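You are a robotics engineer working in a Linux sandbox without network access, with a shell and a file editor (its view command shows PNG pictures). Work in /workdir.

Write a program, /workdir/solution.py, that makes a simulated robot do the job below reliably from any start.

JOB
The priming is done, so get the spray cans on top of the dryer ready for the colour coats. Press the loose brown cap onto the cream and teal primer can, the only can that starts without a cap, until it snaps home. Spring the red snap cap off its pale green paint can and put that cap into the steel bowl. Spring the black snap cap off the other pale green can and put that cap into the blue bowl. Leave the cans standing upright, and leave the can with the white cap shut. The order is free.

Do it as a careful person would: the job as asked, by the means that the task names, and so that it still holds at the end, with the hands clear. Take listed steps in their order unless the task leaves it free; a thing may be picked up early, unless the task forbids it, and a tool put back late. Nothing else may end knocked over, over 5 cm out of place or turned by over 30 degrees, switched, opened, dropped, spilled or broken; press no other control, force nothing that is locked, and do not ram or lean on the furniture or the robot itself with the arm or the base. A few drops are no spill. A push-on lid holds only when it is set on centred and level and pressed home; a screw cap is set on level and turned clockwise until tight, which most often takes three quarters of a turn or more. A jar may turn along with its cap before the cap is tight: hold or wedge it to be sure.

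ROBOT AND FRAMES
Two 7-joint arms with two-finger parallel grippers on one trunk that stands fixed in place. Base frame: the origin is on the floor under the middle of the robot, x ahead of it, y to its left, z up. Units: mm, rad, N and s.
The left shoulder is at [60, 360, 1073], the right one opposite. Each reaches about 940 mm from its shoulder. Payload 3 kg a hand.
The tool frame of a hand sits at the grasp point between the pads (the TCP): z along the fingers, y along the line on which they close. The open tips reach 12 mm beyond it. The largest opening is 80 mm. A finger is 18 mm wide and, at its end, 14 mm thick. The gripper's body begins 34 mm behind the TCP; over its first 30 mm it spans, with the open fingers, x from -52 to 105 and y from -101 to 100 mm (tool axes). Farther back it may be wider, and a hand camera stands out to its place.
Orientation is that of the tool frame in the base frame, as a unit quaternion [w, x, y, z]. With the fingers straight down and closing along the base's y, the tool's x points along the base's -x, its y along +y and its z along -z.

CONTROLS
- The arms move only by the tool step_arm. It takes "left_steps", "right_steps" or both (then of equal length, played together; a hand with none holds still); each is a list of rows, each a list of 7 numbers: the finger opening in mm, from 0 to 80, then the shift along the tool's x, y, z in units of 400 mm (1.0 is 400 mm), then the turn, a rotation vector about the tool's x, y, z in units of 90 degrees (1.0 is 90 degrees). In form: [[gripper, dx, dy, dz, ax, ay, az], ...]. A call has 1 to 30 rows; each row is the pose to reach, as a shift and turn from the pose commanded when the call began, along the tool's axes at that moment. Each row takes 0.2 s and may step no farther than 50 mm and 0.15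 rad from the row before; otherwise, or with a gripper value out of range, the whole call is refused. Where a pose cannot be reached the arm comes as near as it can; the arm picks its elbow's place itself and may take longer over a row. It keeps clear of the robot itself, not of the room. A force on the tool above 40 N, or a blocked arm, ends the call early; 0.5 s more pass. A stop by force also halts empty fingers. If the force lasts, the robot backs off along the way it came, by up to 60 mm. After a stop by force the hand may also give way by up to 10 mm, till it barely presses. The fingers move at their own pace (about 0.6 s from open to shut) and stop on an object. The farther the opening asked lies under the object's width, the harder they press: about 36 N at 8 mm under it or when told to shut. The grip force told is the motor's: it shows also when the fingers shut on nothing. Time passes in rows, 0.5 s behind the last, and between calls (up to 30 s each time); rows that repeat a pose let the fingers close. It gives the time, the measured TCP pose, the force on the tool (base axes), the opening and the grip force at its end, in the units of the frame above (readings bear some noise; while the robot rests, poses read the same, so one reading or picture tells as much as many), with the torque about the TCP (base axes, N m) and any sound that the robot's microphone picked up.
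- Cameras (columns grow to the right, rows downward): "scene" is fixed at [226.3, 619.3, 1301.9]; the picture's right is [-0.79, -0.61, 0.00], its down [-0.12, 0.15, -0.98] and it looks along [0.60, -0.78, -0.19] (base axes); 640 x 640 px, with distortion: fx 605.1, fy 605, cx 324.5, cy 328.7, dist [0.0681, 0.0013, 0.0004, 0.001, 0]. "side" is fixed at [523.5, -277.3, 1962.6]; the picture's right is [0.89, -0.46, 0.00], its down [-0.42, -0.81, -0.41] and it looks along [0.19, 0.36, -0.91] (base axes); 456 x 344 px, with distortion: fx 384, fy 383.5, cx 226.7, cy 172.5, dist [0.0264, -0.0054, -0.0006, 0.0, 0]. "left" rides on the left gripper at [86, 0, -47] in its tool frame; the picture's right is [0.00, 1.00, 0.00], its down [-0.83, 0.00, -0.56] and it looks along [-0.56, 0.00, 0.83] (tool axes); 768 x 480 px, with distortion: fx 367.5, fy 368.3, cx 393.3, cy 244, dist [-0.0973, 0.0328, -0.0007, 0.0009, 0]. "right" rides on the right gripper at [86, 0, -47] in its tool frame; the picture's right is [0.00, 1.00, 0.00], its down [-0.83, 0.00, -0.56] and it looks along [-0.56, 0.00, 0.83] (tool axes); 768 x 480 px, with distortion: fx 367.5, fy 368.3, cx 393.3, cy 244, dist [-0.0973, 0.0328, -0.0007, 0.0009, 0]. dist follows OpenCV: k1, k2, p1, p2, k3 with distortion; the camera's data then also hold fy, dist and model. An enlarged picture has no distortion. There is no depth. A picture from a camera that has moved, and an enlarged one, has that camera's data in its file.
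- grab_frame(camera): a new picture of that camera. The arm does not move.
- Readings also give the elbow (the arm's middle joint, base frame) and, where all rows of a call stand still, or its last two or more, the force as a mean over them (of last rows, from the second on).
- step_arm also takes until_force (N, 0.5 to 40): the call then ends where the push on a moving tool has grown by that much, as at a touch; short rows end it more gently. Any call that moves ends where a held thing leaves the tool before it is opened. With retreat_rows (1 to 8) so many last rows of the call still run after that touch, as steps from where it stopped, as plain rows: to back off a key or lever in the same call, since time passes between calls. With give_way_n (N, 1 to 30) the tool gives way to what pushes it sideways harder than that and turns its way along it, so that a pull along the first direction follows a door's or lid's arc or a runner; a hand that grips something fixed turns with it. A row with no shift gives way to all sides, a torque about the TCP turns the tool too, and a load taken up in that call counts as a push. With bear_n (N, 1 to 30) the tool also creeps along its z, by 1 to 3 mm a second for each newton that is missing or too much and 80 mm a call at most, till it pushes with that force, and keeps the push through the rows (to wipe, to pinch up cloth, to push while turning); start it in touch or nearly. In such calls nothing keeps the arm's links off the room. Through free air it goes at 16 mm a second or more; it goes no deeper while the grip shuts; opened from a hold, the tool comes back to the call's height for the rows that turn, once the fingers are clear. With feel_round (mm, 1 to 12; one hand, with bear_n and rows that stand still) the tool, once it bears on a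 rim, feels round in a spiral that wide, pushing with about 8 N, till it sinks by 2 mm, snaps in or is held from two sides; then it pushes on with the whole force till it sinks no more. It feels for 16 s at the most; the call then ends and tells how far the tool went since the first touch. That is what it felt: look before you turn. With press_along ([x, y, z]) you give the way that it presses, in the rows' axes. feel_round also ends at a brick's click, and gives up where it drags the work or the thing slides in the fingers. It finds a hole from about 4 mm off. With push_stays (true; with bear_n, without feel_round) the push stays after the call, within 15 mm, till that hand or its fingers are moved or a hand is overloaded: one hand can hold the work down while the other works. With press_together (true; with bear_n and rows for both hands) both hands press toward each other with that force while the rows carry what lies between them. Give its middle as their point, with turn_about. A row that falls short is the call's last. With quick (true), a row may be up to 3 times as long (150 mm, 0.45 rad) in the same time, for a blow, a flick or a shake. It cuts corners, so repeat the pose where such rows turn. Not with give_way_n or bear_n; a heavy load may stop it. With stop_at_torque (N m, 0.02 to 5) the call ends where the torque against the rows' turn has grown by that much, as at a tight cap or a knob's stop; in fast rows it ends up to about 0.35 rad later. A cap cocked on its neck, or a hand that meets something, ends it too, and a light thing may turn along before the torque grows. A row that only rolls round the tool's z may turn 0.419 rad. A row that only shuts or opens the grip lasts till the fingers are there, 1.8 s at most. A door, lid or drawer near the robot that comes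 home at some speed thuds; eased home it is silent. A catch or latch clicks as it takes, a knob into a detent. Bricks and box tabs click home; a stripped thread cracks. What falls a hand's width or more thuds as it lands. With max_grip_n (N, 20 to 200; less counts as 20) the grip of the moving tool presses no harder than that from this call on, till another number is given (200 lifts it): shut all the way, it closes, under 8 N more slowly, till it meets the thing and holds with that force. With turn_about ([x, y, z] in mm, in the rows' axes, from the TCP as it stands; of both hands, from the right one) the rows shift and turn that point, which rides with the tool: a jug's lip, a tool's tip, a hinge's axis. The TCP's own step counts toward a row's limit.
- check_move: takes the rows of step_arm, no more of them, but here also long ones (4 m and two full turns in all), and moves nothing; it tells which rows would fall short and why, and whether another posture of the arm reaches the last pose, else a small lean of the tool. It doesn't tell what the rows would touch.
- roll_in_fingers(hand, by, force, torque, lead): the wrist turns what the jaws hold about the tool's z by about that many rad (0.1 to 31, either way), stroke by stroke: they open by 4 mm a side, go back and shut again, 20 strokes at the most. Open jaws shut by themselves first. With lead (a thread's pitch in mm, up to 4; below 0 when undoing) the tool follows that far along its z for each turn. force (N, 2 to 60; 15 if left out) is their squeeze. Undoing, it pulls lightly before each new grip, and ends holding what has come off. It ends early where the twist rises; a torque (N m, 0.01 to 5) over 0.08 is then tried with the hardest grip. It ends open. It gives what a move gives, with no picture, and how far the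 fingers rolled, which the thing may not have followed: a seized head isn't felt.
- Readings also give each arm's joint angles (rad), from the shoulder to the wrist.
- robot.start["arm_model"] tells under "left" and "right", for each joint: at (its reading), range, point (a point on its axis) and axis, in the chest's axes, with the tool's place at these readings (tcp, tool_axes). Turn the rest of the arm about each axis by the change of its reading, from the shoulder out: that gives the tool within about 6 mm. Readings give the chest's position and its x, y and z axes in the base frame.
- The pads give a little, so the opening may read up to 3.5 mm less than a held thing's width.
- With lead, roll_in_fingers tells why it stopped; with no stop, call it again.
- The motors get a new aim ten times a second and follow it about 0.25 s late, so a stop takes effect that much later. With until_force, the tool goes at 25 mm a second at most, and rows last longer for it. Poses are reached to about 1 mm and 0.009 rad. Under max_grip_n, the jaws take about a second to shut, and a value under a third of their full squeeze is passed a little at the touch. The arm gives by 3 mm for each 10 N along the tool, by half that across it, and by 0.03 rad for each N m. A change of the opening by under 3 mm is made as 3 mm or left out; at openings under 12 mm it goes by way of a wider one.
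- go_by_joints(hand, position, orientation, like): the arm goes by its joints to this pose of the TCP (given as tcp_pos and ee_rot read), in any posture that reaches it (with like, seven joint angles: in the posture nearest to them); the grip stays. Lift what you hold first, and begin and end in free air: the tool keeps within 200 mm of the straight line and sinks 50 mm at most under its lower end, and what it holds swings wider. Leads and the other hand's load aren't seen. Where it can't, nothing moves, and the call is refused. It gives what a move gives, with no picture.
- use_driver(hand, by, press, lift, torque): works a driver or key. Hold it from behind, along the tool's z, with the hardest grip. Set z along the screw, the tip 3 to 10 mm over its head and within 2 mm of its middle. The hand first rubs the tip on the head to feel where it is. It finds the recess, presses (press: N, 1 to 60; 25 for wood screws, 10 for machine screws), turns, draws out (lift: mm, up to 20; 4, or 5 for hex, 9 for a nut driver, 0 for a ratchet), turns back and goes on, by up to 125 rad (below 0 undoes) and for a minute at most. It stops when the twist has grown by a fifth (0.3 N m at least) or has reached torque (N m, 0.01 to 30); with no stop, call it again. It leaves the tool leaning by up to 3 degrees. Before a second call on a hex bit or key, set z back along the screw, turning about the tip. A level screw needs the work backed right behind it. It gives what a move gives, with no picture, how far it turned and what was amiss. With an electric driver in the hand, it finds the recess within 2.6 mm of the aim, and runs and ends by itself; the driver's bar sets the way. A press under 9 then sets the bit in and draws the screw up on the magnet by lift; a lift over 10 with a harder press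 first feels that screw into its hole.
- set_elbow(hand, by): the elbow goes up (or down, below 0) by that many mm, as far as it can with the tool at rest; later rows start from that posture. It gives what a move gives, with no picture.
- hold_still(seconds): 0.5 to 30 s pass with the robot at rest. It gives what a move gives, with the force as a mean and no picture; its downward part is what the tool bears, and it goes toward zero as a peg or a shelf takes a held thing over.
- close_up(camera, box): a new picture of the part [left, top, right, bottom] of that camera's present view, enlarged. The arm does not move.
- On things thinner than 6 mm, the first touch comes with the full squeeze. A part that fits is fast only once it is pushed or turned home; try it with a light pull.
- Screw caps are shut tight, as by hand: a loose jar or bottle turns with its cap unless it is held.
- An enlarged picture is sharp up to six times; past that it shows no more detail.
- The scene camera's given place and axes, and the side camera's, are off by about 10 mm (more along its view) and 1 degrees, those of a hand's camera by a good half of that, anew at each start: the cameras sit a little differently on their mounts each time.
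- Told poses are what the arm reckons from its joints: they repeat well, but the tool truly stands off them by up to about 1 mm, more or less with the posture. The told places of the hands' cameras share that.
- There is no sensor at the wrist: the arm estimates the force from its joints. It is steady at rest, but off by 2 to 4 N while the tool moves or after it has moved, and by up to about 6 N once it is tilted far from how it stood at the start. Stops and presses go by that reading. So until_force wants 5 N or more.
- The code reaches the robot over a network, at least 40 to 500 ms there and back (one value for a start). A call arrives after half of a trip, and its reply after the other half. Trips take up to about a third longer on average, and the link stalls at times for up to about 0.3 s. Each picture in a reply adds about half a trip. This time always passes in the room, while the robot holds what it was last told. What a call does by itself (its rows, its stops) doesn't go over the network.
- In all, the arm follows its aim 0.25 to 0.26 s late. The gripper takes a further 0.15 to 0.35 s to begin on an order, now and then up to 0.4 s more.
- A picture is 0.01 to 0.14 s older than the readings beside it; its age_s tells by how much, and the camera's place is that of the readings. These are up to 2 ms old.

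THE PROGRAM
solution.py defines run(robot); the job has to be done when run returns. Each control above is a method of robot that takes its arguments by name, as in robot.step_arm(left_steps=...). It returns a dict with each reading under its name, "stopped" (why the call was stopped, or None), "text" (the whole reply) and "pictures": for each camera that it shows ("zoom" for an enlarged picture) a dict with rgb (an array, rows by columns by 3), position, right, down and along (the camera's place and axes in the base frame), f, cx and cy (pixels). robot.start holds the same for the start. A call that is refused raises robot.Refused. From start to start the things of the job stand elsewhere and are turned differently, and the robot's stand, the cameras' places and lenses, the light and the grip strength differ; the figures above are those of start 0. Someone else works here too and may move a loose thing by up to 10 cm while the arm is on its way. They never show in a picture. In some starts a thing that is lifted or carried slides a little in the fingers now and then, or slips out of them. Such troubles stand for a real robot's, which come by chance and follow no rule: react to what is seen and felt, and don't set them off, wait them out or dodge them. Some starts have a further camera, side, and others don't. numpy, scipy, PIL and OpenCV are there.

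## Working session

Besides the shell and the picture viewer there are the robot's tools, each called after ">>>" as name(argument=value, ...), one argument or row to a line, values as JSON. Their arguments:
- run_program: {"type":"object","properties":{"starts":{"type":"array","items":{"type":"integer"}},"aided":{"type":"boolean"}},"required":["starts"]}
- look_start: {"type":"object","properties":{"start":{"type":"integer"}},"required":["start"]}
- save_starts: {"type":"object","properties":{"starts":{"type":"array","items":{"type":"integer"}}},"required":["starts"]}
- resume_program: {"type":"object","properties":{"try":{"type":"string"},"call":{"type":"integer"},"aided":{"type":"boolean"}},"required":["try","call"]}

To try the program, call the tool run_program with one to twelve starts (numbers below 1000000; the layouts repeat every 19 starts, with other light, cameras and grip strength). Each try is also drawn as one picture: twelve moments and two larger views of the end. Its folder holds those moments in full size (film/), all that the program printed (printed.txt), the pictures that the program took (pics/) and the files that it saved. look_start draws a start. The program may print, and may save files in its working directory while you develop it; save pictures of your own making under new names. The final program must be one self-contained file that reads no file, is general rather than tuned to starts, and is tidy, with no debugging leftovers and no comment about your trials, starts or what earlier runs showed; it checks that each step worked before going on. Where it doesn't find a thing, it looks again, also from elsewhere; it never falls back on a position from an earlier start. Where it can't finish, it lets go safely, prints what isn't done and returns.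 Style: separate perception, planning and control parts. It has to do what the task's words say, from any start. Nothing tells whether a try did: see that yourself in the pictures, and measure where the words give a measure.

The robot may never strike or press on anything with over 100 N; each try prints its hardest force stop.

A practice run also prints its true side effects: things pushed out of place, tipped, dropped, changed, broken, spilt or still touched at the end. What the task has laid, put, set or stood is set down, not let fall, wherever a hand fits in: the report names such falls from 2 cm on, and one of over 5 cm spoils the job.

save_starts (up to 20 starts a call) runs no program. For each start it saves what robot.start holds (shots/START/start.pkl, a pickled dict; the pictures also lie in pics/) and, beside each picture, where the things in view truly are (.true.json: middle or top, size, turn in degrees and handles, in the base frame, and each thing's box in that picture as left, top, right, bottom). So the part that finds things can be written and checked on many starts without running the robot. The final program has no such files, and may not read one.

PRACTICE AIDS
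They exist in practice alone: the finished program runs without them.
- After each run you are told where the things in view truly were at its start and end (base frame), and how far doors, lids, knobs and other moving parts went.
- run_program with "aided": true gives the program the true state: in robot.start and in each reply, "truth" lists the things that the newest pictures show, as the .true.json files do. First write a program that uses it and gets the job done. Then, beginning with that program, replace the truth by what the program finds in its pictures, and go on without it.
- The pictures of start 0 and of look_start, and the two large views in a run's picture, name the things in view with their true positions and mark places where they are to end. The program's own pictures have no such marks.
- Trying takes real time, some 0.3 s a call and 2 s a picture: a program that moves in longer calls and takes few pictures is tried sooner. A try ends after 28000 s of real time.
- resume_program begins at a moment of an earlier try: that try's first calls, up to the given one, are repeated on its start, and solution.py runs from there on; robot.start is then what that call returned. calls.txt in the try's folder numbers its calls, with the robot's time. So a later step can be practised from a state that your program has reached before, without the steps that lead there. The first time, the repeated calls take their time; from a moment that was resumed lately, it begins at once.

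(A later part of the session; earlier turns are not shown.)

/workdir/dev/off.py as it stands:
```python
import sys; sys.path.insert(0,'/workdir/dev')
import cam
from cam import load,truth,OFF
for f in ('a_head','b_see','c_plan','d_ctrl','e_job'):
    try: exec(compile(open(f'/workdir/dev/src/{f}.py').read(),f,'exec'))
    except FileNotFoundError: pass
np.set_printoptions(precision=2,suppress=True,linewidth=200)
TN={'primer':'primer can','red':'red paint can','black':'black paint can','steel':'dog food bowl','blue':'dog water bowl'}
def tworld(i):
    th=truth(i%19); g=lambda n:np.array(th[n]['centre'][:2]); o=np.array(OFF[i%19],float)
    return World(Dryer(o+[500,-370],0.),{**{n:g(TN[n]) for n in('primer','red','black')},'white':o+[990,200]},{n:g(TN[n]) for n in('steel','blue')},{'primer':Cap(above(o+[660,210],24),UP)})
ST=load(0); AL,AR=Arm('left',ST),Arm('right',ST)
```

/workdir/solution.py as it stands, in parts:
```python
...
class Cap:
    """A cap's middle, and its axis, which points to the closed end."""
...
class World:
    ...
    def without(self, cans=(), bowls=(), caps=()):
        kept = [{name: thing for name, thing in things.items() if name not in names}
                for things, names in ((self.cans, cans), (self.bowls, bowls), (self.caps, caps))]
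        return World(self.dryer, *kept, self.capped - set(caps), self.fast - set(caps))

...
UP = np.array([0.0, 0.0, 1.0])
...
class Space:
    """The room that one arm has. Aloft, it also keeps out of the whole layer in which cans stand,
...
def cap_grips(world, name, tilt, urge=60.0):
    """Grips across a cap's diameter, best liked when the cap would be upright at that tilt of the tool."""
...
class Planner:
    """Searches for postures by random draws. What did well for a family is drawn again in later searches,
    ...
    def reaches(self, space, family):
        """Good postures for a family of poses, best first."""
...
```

>>> run_program(
  starts=[1017,1900,1901,1902,1903,1904,1905,1906,1907,1908],
)

```text
start 1017: the program ran to its end; ended at 372 s after 219 calls; force stops 0; side effects: none; picture: runs/024_start1017/film.png
truly, at the start (base frame, mm): primer can middle [700.0, 179.0, 1007.0], turned 24.0 degrees; red paint can middle [504.0, -229.0, 1023.0], turned -176.0 degrees; red paint can cap middle [504.0, -229.0, 1116.0], turned -176.0 degrees; dog food bowl middle [705.0, -221.0, 935.0], turned 147.0 degrees; black paint can middle [537.0, 85.0, 1007.0], turned -130.0 degrees; black paint can cap middle [537.0, 85.0, 1084.0], turned -130.0 degrees; dog water bowl middle [881.0, 53.0, 938.0], turned 176.0 degrees; fabric rinse bottle cap middle [485.0, 520.0, 1146.0], turned -48.0 degrees; primer can cap middle [510.0, 210.0, 934.0], turned 0.0 degrees
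truly, at the end (base frame, mm): primer can middle [701.0, 179.0, 1007.0], turned 24.0 degrees; red paint can middle [503.0, -230.0, 1023.0], turned -176.0 degrees; red paint can cap middle [704.0, -222.0, 938.0], turned -139.0 degrees; dog food bowl middle [705.0, -221.0, 935.0], turned 147.0 degrees; black paint can middle [537.0, 83.0, 1007.0], turned -130.0 degrees; black paint can cap middle [866.0, 45.0, 938.0], turned 78.0 degrees; dog water bowl middle [881.0, 53.0, 938.0], turned 176.0 degrees; fabric rinse bottle cap middle [485.0, 520.0, 1146.0], turned -48.0 degrees
truly, parts that move: stain spray trigger turns from 0 (shut) to 20 (open) degrees: -0 at the start, -0 to -0 on the way, -0 at the end; dryer door turns from 0 (shut) to 130 (open) degrees: 0 at the start, 0 to 0 on the way, 0 at the end; dryer heat dial turns from 0 (shut) to 100 (open) degrees: 50 at the start, 50 to 50 on the way, 50 at the end; dryer start button slides from 0 (shut) to 4 (open) mm: -0 at the start, -0 to -0 on the way, -0 at the end; dryer timer turns from 0 (shut) to 150 (open) degrees: 0 at the start, 0 to 0 on the way, 0 at the end; washer start button slides from 0 (shut) to 4 (open) mm: -0 at the start, -0 to -0 on the way, -0 at the end; washer power button slides from 0 (shut) to 4 (open) mm: -0 at the start, -0 to -0 on the way, -0 at the end
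The job is done.

start 1900: the program ran to its end; ended at 428 s after 262 calls; force stops 0; side effects: none; picture: runs/024_start1900/film.png
truly, at the start (base frame, mm): primer can middle [874.0, 192.0, 1007.0], turned -128.0 degrees; red paint can middle [695.0, -215.0, 1023.0], turned 121.0 degrees; red paint can cap middle [695.0, -215.0, 1116.0], turned 121.0 degrees; dog food bowl middle [952.0, -229.0, 935.0], turned 121.0 degrees; black paint can middle [669.0, -1.0, 1007.0], turned -93.0 degrees; black paint can cap middle [669.0, -1.0, 1084.0], turned -93.0 degrees; dog water bowl middle [834.0, 5.0, 938.0], turned 88.0 degrees
truly, at the end (base frame, mm): primer can middle [874.0, 192.0, 1007.0], turned -128.0 degrees; red paint can middle [695.0, -216.0, 1023.0], turned 121.0 degrees; red paint can cap middle [939.0, -230.0, 938.0], turned 165.0 degrees; dog food bowl middle [952.0, -229.0, 935.0], turned 121.0 degrees; black paint can middle [669.0, -2.0, 1007.0], turned -93.0 degrees; black paint can cap middle [849.0, -12.0, 938.0], turned -120.0 degrees; dog water bowl middle [834.0, 5.0, 938.0], turned 88.0 degrees
truly, parts that move: washer start button slides from 0 (shut) to 4 (open) mm: -0 at the start, -0 to -0 on the way, -0 at the end; dryer door turns from 0 (shut) to 130 (open) degrees: 0 at the start, 0 to 0 on the way, 0 at the end; stain spray trigger turns from 0 (shut) to 20 (open) degrees: -0 at the start, -0 to -0 on the way, -0 at the end; dryer timer turns from 0 (shut) to 150 (open) degrees: 0 at the start, 0 to 0 on the way, 0 at the end; dryer heat dial turns from 0 (shut) to 100 (open) degrees: 50 at the start, 50 to 50 on the way, 50 at the end; dryer start button slides from 0 (shut) to 4 (open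) mm: -0 at the start, -0 to -0 on the way, -0 at the end; washer power button slides from 0 (shut) to 4 (open) mm: -0 at the start, -0 to -0 on the way, -0 at the end
The job is done.

start 1901: the program ran to its end; ended at 437 s after 229 calls; force stops 0; side effects: none; picture: runs/024_start1901/film.png
truly, at the start (base frame, mm): primer can middle [492.0, 110.0, 1007.0], turned 159.0 degrees; red paint can middle [496.0, -186.0, 1023.0], turned 120.0 degrees; red paint can cap middle [496.0, -186.0, 1116.0], turned 120.0 degrees; dog food bowl middle [708.0, -238.0, 935.0], turned 62.0 degrees; black paint can middle [531.0, -73.0, 1007.0], turned 24.0 degrees; black paint can cap middle [531.0, -73.0, 1084.0], turned 24.0 degrees; dog water bowl middle [892.0, 49.0, 938.0], turned -75.0 degrees; fabric rinse bottle cap middle [485.0, 520.0, 1146.0], turned -48.0 degrees; primer can cap middle [510.0, 210.0, 934.0], turned 0.0 degrees
truly, at the end (base frame, mm): primer can middle [492.0, 111.0, 1007.0], turned 159.0 degrees; red paint can middle [495.0, -186.0, 1023.0], turned 119.0 degrees; red paint can cap middle [708.0, -242.0, 938.0], turned 68.0 degrees; dog food bowl middle [708.0, -238.0, 935.0], turned 62.0 degrees; black paint can middle [531.0, -73.0, 1007.0], turned 25.0 degrees; black paint can cap middle [896.0, 46.0, 938.0], turned -179.0 degrees; dog water bowl middle [892.0, 49.0, 938.0], turned -75.0 degrees; primer can cap middle [492.0, 111.0, 1084.0], turned -112.0 degrees; fabric rinse bottle cap middle [485.0, 520.0, 1146.0], turned -48.0 degrees
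truly, parts that move: dryer door turns from 0 (shut) to 130 (open) degrees: 0 at the start, 0 to 0 on the way, 0 at the end; dryer timer turns from 0 (shut) to 150 (open) degrees: 0 at the start, 0 to 0 on the way, 0 at the end; dryer heat dial turns from 0 (shut) to 100 (open) degrees: 50 at the start, 50 to 50 on the way, 50 at the end; dryer start button slides from 0 (shut) to 4 (open) mm: -0 at the start, -0 to -0 on the way, -0 at the end; washer start button slides from 0 (shut) to 4 (open) mm: -0 at the start, -0 to -0 on the way, -0 at the end; washer power button slides from 0 (shut) to 4 (open) mm: -0 at the start, -0 to -0 on the way, -0 at the end
The job is done.

start 1902: the program ran to its end; ended at 528 s after 282 calls; force stops 0; side effects: none; picture: runs/024_start1902/film.png
truly, at the start (base frame, mm): primer can middle [642.0, 85.0, 1007.0], turned 84.0 degrees; red paint can middle [490.0, -436.0, 1023.0], turned -18.0 degrees; red paint can cap middle [490.0, -436.0, 1116.0], turned -18.0 degrees; dog food bowl middle [886.0, -256.0, 935.0], turned 89.0 degrees; black paint can middle [587.0, -32.0, 1007.0], turned 74.0 degrees; black paint can cap middle [587.0, -32.0, 1084.0], turned 74.0 degrees; dog water bowl middle [730.0, -70.0, 938.0], turned 0.0 degrees; primer can cap middle [510.0, 110.0, 934.0], turned 0.0 degrees; seal conditioner can cap middle [840.0, 100.0, 1091.0], turned 0.0 degrees; fabric rinse bottle cap middle [485.0, 420.0, 1146.0], turned -48.0 degrees; bleach jug middle [759.0, 279.0, 1090.0], turned -55.0 degrees; white pressing cloth middle [636.0, 298.0, 995.0], its own corners [[605.0, 139.0, 937.0], [702.0, 289.0, 970.0], [715.0, 444.0, 971.0], [494.0, 366.0, 971.0]], 51% lying open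; seal conditioner can middle [840.0, 100.0, 1010.0], turned 0.0 degrees; stain spray middle [590.0, 420.0, 1083.0], turned -110.0 degrees; fabric rinse bottle middle [485.0, 420.0, 1069.0], turned -48.0 degrees
truly, at the end (base frame, mm): primer can middle [642.0, 85.0, 1007.0], turned 84.0 degrees; red paint can middle [477.0, -400.0, 1023.0], turned -18.0 degrees; red paint can cap middle [885.0, -255.0, 938.0], turned 86.0 degrees; dog food bowl middle [886.0, -256.0, 935.0], turned 89.0 degrees; black paint can middle [587.0, -34.0, 1007.0], turned 73.0 degrees; black paint can cap middle [732.0, -72.0, 938.0], turned 17.0 degrees; dog water bowl middle [730.0, -70.0, 938.0], turned 0.0 degrees; fabric rinse bottle cap middle [485.0, 420.0, 1146.0], turned -48.0 degrees
truly, parts that move: dryer door turns from 0 (shut) to 130 (open) degrees: 0 at the start, 0 to 0 on the way, 0 at the end; dryer timer turns from 0 (shut) to 150 (open) degrees: 0 at the start, 0 to 0 on the way, 0 at the end; dryer heat dial turns from 0 (shut) to 100 (open) degrees: 50 at the start, 50 to 50 on the way, 50 at the end; dryer start button slides from 0 (shut) to 4 (open) mm: -0 at the start, -0 to -0 on the way, -0 at the end; washer start button slides from 0 (shut) to 4 (open) mm: -0 at the start, -0 to -0 on the way, -0 at the end; washer power button slides from 0 (shut) to 4 (open) mm: -0 at the start, -0 to -0 on the way, -0 at the end
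The job is done.

start 1903: the program ran to its end; ended at 493 s after 253 calls; force stops 0; side effects: none; picture: runs/024_start1903/film.png
truly, at the start (base frame, mm): primer can middle [805.0, 171.0, 1007.0], turned 105.0 degrees; red paint can middle [695.0, -256.0, 1023.0], turned 94.0 degrees; red paint can cap middle [695.0, -256.0, 1116.0], turned 94.0 degrees; dog food bowl middle [935.0, -233.0, 935.0], turned 52.0 degrees; black paint can middle [692.0, -70.0, 1007.0], turned 63.0 degrees; black paint can cap middle [692.0, -70.0, 1084.0], turned 63.0 degrees; dog water bowl middle [880.0, 30.0, 938.0], turned 0.0 degrees; fabric rinse bottle cap middle [635.0, 520.0, 1146.0], turned -48.0 degrees; primer can cap middle [660.0, 210.0, 934.0], turned 0.0 degrees; fabric rinse bottle middle [635.0, 520.0, 1069.0], turned -48.0 degrees; stain spray trigger middle [751.0, 550.0, 1150.0], turned to -0.0 degrees (shut 0.0, open 20.0); white pressing cloth middle [786.0, 398.0, 995.0], its own corners [[755.0, 239.0, 937.0], [852.0, 389.0, 970.0], [865.0, 544.0, 971.0], [644.0, 466.0, 971.0]], 51% lying open; stain spray middle [740.0, 520.0, 1083.0], turned -110.0 degrees; bleach jug middle [909.0, 379.0, 1090.0], turned -55.0 degrees; seal conditioner can cap middle [990.0, 200.0, 1091.0], turned 0.0 degrees
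truly, at the end (base frame, mm): primer can middle [806.0, 172.0, 1007.0], turned 105.0 degrees; red paint can middle [695.0, -255.0, 1023.0], turned 95.0 degrees; red paint can cap middle [924.0, -236.0, 938.0], turned 165.0 degrees; dog food bowl middle [935.0, -233.0, 935.0], turned 52.0 degrees; black paint can middle [691.0, -71.0, 1007.0], turned 64.0 degrees; black paint can cap middle [934.0, 135.0, 934.0], turned -112.0 degrees; dog water bowl middle [880.0, 30.0, 938.0], turned 0.0 degrees
truly, parts that move: stain spray trigger turns from 0 (shut) to 20 (open) degrees: -0 at the start, -0 to -0 on the way, -0 at the end; dryer door turns from 0 (shut) to 130 (open) degrees: 0 at the start, 0 to 0 on the way, 0 at the end; dryer heat dial turns from 0 (shut) to 100 (open) degrees: 50 at the start, 50 to 50 on the way, 50 at the end; dryer start button slides from 0 (shut) to 4 (open) mm: -0 at the start, -0 to -0 on the way, -0 at the end; dryer timer turns from 0 (shut) to 150 (open) degrees: 0 at the start, 0 to 0 on the way, 0 at the end; washer start button slides from 0 (shut) to 4 (open) mm: -0 at the start, -0 to -0 on the way, -0 at the end; washer power button slides from 0 (shut) to 4 (open) mm: -0 at the start, -0 to -0 on the way, -0 at the end
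Trouble: the black can's cap slipped out of the left hand.
Not done: the black cap is not in the blue bowl.

start 1904: the program ran to its end; ended at 387 s after 205 calls; force stops 0; side effects: none; picture: runs/024_start1904/film.png
truly, at the start (base frame, mm): primer can middle [760.0, 250.0, 1007.0], turned 0.0 degrees; red paint can middle [616.0, -29.0, 1023.0], turned 148.0 degrees; red paint can cap middle [616.0, -29.0, 1116.0], turned 148.0 degrees; dog food bowl middle [778.0, -214.0, 935.0], turned -10.0 degrees; black paint can middle [711.0, 81.0, 1007.0], turned -121.0 degrees; black paint can cap middle [711.0, 81.0, 1084.0], turned -121.0 degrees; dog water bowl middle [882.0, 90.0, 938.0], turned -157.0 degrees; fabric rinse bottle cap middle [585.0, 570.0, 1146.0], turned -48.0 degrees; primer can cap middle [610.0, 260.0, 934.0], turned 0.0 degrees
truly, at the end (base frame, mm): primer can middle [760.0, 250.0, 1007.0], turned 0.0 degrees; red paint can middle [616.0, -31.0, 1023.0], turned 147.0 degrees; red paint can cap middle [779.0, -216.0, 938.0], turned -140.0 degrees; dog food bowl middle [778.0, -214.0, 935.0], turned -10.0 degrees; black paint can middle [711.0, 81.0, 1007.0], turned -121.0 degrees; black paint can cap middle [877.0, 72.0, 938.0], turned -139.0 degrees; dog water bowl middle [882.0, 90.0, 938.0], turned -157.0 degrees
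truly, parts that move: dryer door turns from 0 (shut) to 130 (open) degrees: 0 at the start, 0 to 0 on the way, 0 at the end; dryer start button slides from 0 (shut) to 4 (open) mm: -0 at the start, -0 to -0 on the way, -0 at the end; dryer heat dial turns from 0 (shut) to 100 (open) degrees: 50 at the start, 50 to 50 on the way, 50 at the end; dryer timer turns from 0 (shut) to 150 (open) degrees: 0 at the start, 0 to 0 on the way, 0 at the end; stain spray trigger turns from 0 (shut) to 20 (open) degrees: -0 at the start, -0 to -0 on the way, -0 at the end; washer start button slides from 0 (shut) to 4 (open) mm: -0 at the start, -0 to -0 on the way, -0 at the end; washer power button slides from 0 (shut) to 4 (open) mm: -0 at the start, -0 to -0 on the way, -0 at the end
The job is done.

start 1905: the program ran to its end; ended at 545 s after 302 calls; force stops 0; side effects: none; picture: runs/024_start1905/film.png
truly, at the start (base frame, mm): primer can middle [712.0, 182.0, 1007.0], turned -84.0 degrees; red paint can middle [599.0, -89.0, 1023.0], turned 112.0 degrees; red paint can cap middle [599.0, -89.0, 1116.0], turned 112.0 degrees; dog food bowl middle [925.0, -227.0, 935.0], turned 50.0 degrees; black paint can middle [753.0, -139.0, 1007.0], turned 92.0 degrees; black paint can cap middle [753.0, -139.0, 1084.0], turned 92.0 degrees; dog water bowl middle [836.0, 9.0, 938.0], turned -81.0 degrees; primer can cap middle [610.0, 210.0, 934.0], turned 0.0 degrees
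truly, at the end (base frame, mm): primer can middle [712.0, 182.0, 1007.0], turned -84.0 degrees; red paint can middle [587.0, -79.0, 1023.0], turned 113.0 degrees; red paint can cap middle [909.0, -243.0, 938.0], turned -23.0 degrees; dog food bowl middle [925.0, -227.0, 935.0], turned 50.0 degrees; black paint can middle [753.0, -141.0, 1007.0], turned 92.0 degrees; black paint can cap middle [837.0, 8.0, 938.0], turned -37.0 degrees; dog water bowl middle [836.0, 9.0, 938.0], turned -81.0 degrees
truly, parts that move: dryer door turns from 0 (shut) to 130 (open) degrees: 0 at the start, 0 to 0 on the way, 0 at the end; dryer heat dial turns from 0 (shut) to 100 (open) degrees: 50 at the start, 50 to 50 on the way, 50 at the end; dryer timer turns from 0 (shut) to 150 (open) degrees: 0 at the start, 0 to 0 on the way, 0 at the end; dryer start button slides from 0 (shut) to 4 (open) mm: -0 at the start, -0 to -0 on the way, -0 at the end; washer start button slides from 0 (shut) to 4 (open) mm: -0 at the start, -0 to -0 on the way, -0 at the end; washer power button slides from 0 (shut) to 4 (open) mm: -0 at the start, -0 to -0 on the way, -0 at the end
The job is done.

start 1906: the program ran to its end; ended at 414 s after 218 calls; force stops 0; side effects: none; picture: runs/024_start1906/film.png
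truly, at the start (base frame, mm): primer can middle [679.0, 146.0, 1007.0], turned -73.0 degrees; red paint can middle [648.0, -109.0, 1023.0], turned -162.0 degrees; red paint can cap middle [648.0, -109.0, 1116.0], turned -162.0 degrees; dog food bowl middle [862.0, -200.0, 935.0], turned -88.0 degrees; black paint can middle [577.0, 72.0, 1007.0], turned 133.0 degrees; black paint can cap middle [577.0, 72.0, 1084.0], turned 133.0 degrees; dog water bowl middle [923.0, 35.0, 938.0], turned 83.0 degrees; fabric rinse bottle cap middle [535.0, 520.0, 1146.0], turned -48.0 degrees; stain spray trigger middle [651.0, 550.0, 1150.0], turned to -0.0 degrees (shut 0.0, open 20.0); fabric rinse bottle middle [535.0, 520.0, 1069.0], turned -48.0 degrees; stain spray middle [640.0, 520.0, 1083.0], turned -110.0 degrees; laundry detergent jug cap middle [600.0, 650.0, 1239.0], turned -48.0 degrees; white pressing cloth middle [686.0, 398.0, 995.0], its own corners [[655.0, 239.0, 937.0], [752.0, 389.0, 970.0], [765.0, 544.0, 971.0], [544.0, 466.0, 971.0]], 51% lying open; primer can cap middle [560.0, 210.0, 934.0], turned 0.0 degrees; bleach jug middle [809.0, 379.0, 1090.0], turned -55.0 degrees; laundry detergent jug middle [605.0, 644.0, 1114.0], turned -48.0 degrees
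truly, at the end (base frame, mm): primer can middle [679.0, 146.0, 1007.0], turned -73.0 degrees; red paint can middle [647.0, -108.0, 1023.0], turned -162.0 degrees; red paint can cap middle [864.0, -195.0, 938.0], turned 102.0 degrees; dog food bowl middle [862.0, -200.0, 935.0], turned -88.0 degrees; black paint can middle [577.0, 72.0, 1007.0], turned 133.0 degrees; black paint can cap middle [900.0, 24.0, 938.0], turned -47.0 degrees; dog water bowl middle [919.0, 30.0, 938.0], turned 85.0 degrees
truly, parts that move: stain spray trigger turns from 0 (shut) to 20 (open) degrees: -0 at the start, -0 to -0 on the way, -0 at the end; washer start button slides from 0 (shut) to 4 (open) mm: -0 at the start, -0 to -0 on the way, -0 at the end; dryer door turns from 0 (shut) to 130 (open) degrees: 0 at the start, 0 to 0 on the way, 0 at the end; dryer timer turns from 0 (shut) to 150 (open) degrees: 0 at the start, 0 to 0 on the way, 0 at the end; dryer heat dial turns from 0 (shut) to 100 (open) degrees: 50 at the start, 50 to 50 on the way, 50 at the end; dryer start button slides from 0 (shut) to 4 (open) mm: -0 at the start, -0 to -0 on the way, -0 at the end; washer power button slides from 0 (shut) to 4 (open) mm: -0 at the start, -0 to -0 on the way, -0 at the end
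The job is done.

start 1907: the program ran to its end; ended at 449 s after 265 calls; force stops 0; side effects: none; picture: runs/024_start1907/film.png
truly, at the start (base frame, mm): primer can middle [841.0, 220.0, 1007.0], turned -73.0 degrees; red paint can middle [668.0, -1.0, 1023.0], turned -92.0 degrees; red paint can cap middle [668.0, -1.0, 1116.0], turned -92.0 degrees; dog food bowl middle [940.0, -159.0, 935.0], turned -81.0 degrees; black paint can middle [701.0, 149.0, 1007.0], turned -55.0 degrees; black paint can cap middle [701.0, 149.0, 1084.0], turned -55.0 degrees; dog water bowl middle [861.0, 70.0, 938.0], turned 5.0 degrees; fabric rinse bottle cap middle [635.0, 570.0, 1146.0], turned -48.0 degrees; stain spray trigger middle [751.0, 600.0, 1150.0], turned to -0.0 degrees (shut 0.0, open 20.0); fabric rinse bottle middle [635.0, 570.0, 1069.0], turned -48.0 degrees
truly, at the end (base frame, mm): primer can middle [841.0, 219.0, 1007.0], turned -73.0 degrees; red paint can middle [669.0, -1.0, 1023.0], turned -93.0 degrees; red paint can cap middle [928.0, -163.0, 938.0], turned -142.0 degrees; dog food bowl middle [940.0, -159.0, 935.0], turned -81.0 degrees; black paint can middle [701.0, 147.0, 1007.0], turned -56.0 degrees; black paint can cap middle [846.0, 62.0, 938.0], turned 111.0 degrees; dog water bowl middle [861.0, 70.0, 938.0], turned 5.0 degrees
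truly, parts that move: stain spray trigger turns from 0 (shut) to 20 (open) degrees: -0 at the start, -0 to -0 on the way, -0 at the end; dryer door turns from 0 (shut) to 130 (open) degrees: 0 at the start, 0 to 0 on the way, 0 at the end; dryer heat dial turns from 0 (shut) to 100 (open) degrees: 50 at the start, 50 to 50 on the way, 50 at the end; dryer timer turns from 0 (shut) to 150 (open) degrees: 0 at the start, 0 to 0 on the way, 0 at the end; dryer start button slides from 0 (shut) to 4 (open) mm: -0 at the start, -0 to -0 on the way, -0 at the end; washer start button slides from 0 (shut) to 4 (open) mm: -0 at the start, -0 to -0 on the way, -0 at the end; washer power button slides from 0 (shut) to 4 (open) mm: -0 at the start, -0 to -0 on the way, -0 at the end
The job is done.

start 1908: the program ran to its end; ended at 482 s after 272 calls; force stops 0; side effects: none; picture: runs/024_start1908/film.png
truly, at the start (base frame, mm): primer can middle [750.0, 166.0, 1007.0], turned 179.0 degrees; red paint can middle [568.0, -235.0, 1023.0], turned 12.0 degrees; red paint can cap middle [568.0, -235.0, 1116.0], turned 12.0 degrees; dog food bowl middle [858.0, -265.0, 935.0], turned -2.0 degrees; black paint can middle [625.0, 6.0, 1007.0], turned -99.0 degrees; black paint can cap middle [625.0, 6.0, 1084.0], turned -99.0 degrees; dog water bowl middle [921.0, -2.0, 938.0], turned -102.0 degrees; fabric rinse bottle cap middle [535.0, 520.0, 1146.0], turned -48.0 degrees; primer can cap middle [560.0, 210.0, 934.0], turned 0.0 degrees; stain spray trigger middle [651.0, 550.0, 1150.0], turned to -0.0 degrees (shut 0.0, open 20.0); white pressing cloth middle [686.0, 398.0, 995.0], its own corners [[655.0, 239.0, 937.0], [752.0, 389.0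, 970.0], [765.0, 544.0, 971.0], [544.0, 466.0, 971.0]], 51% lying open
truly, at the end (base frame, mm): primer can middle [751.0, 166.0, 1007.0], turned 179.0 degrees; red paint can middle [568.0, -235.0, 1023.0], turned 12.0 degrees; red paint can cap middle [858.0, -266.0, 938.0], turned 166.0 degrees; dog food bowl middle [858.0, -265.0, 935.0], turned -2.0 degrees; black paint can middle [625.0, 7.0, 1007.0], turned -99.0 degrees; black paint can cap middle [901.0, -14.0, 938.0], turned 133.0 degrees; dog water bowl middle [921.0, -2.0, 938.0], turned -102.0 degrees
truly, parts that move: stain spray trigger turns from 0 (shut) to 20 (open) degrees: -0 at the start, -0 to -0 on the way, -0 at the end; dryer heat dial turns from 0 (shut) to 100 (open) degrees: 50 at the start, 50 to 50 on the way, 50 at the end; dryer start button slides from 0 (shut) to 4 (open) mm: -0 at the start, -0 to -0 on the way, -0 at the end; dryer timer turns from 0 (shut) to 150 (open) degrees: 0 at the start, 0 to 0 on the way, 0 at the end; dryer door turns from 0 (shut) to 130 (open) degrees: 0 at the start, 0 to 0 on the way, 0 at the end; washer start button slides from 0 (shut) to 4 (open) mm: -0 at the start, -0 to -0 on the way, -0 at the end; washer power button slides from 0 (shut) to 4 (open) mm: -0 at the start, -0 to -0 on the way, -0 at the end
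The job is done.
```

View /workdir/runs/024_start1903/film.png

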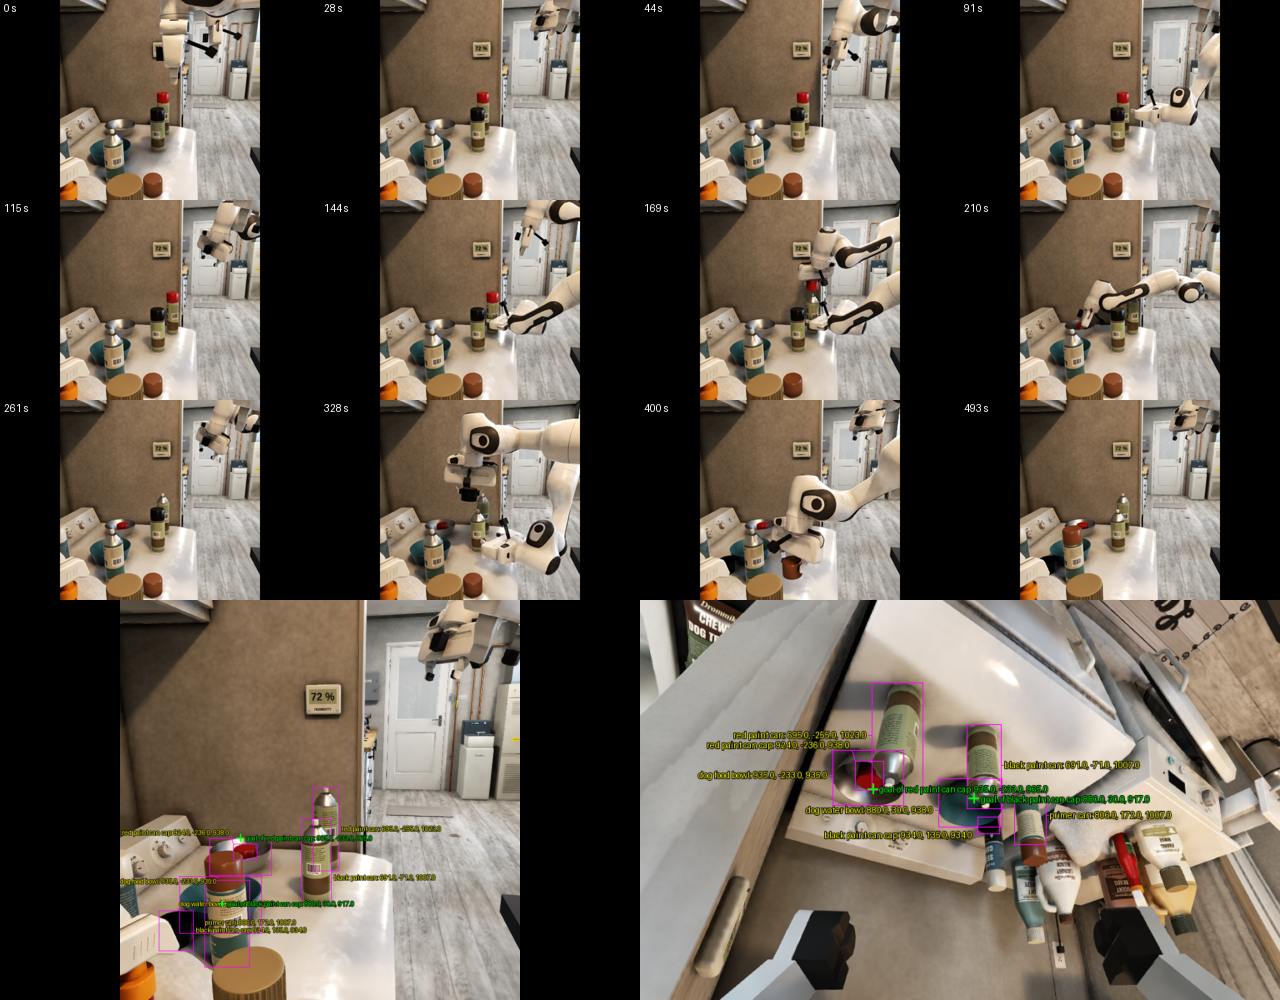

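```bash
cd /workdir && export OMP_NUM_THREADS=1; cp solution.py dev/solution_v2.py; rm -rf dev/src_bak3; cp -r dev/src dev/src_bak3; cat > /tmp/c1.py <<'E'
exec(open('/workdir/dev/off.py').read())
W=tworld(3); W.capped-={'red','black'}; W.fast-={'red','black'}; W.caps['red']=Cap(np.array([924,-236,938.]),UP); W.caps['black']=Cap(np.array([934,135,934.]),UP)
for steep in (0.8,1.0,1.2):
  STEEPEST_GRIP=steep
  for gone in ([],['primer'],['primer','black','red'],['primer','black','red','white']):
    out=[]
    for arm in (AL,AR):
        P=Planner([AL,AR]); r=P.reaches(Space(arm,W.without(gone)),cap_grips(W,'black',0.5,3.0))
        out.append(f'{arm.name} '+(f'merit {r[0].merit:.0f} gap {r[0].gap:.0f} {r[0].values[:2]}' if r else 'none'))
    print(steep,gone,*out)
E
python /tmp/c1.py
```

```text
0.8 [] left none right none
0.8 ['primer'] left none right none
0.8 ['primer', 'black', 'red'] left none right none
0.8 ['primer', 'black', 'red', 'white'] left none right none
1.0 [] left none right none
1.0 ['primer'] left none right none
1.0 ['primer', 'black', 'red'] left none right none
1.0 ['primer', 'black', 'red', 'white'] left none right none
1.2 [] left none right none
1.2 ['primer'] left none right none
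1.2 ['primer', 'black', 'red'] left none right none
1.2 ['primer', 'black', 'red', 'white'] left none right none
```

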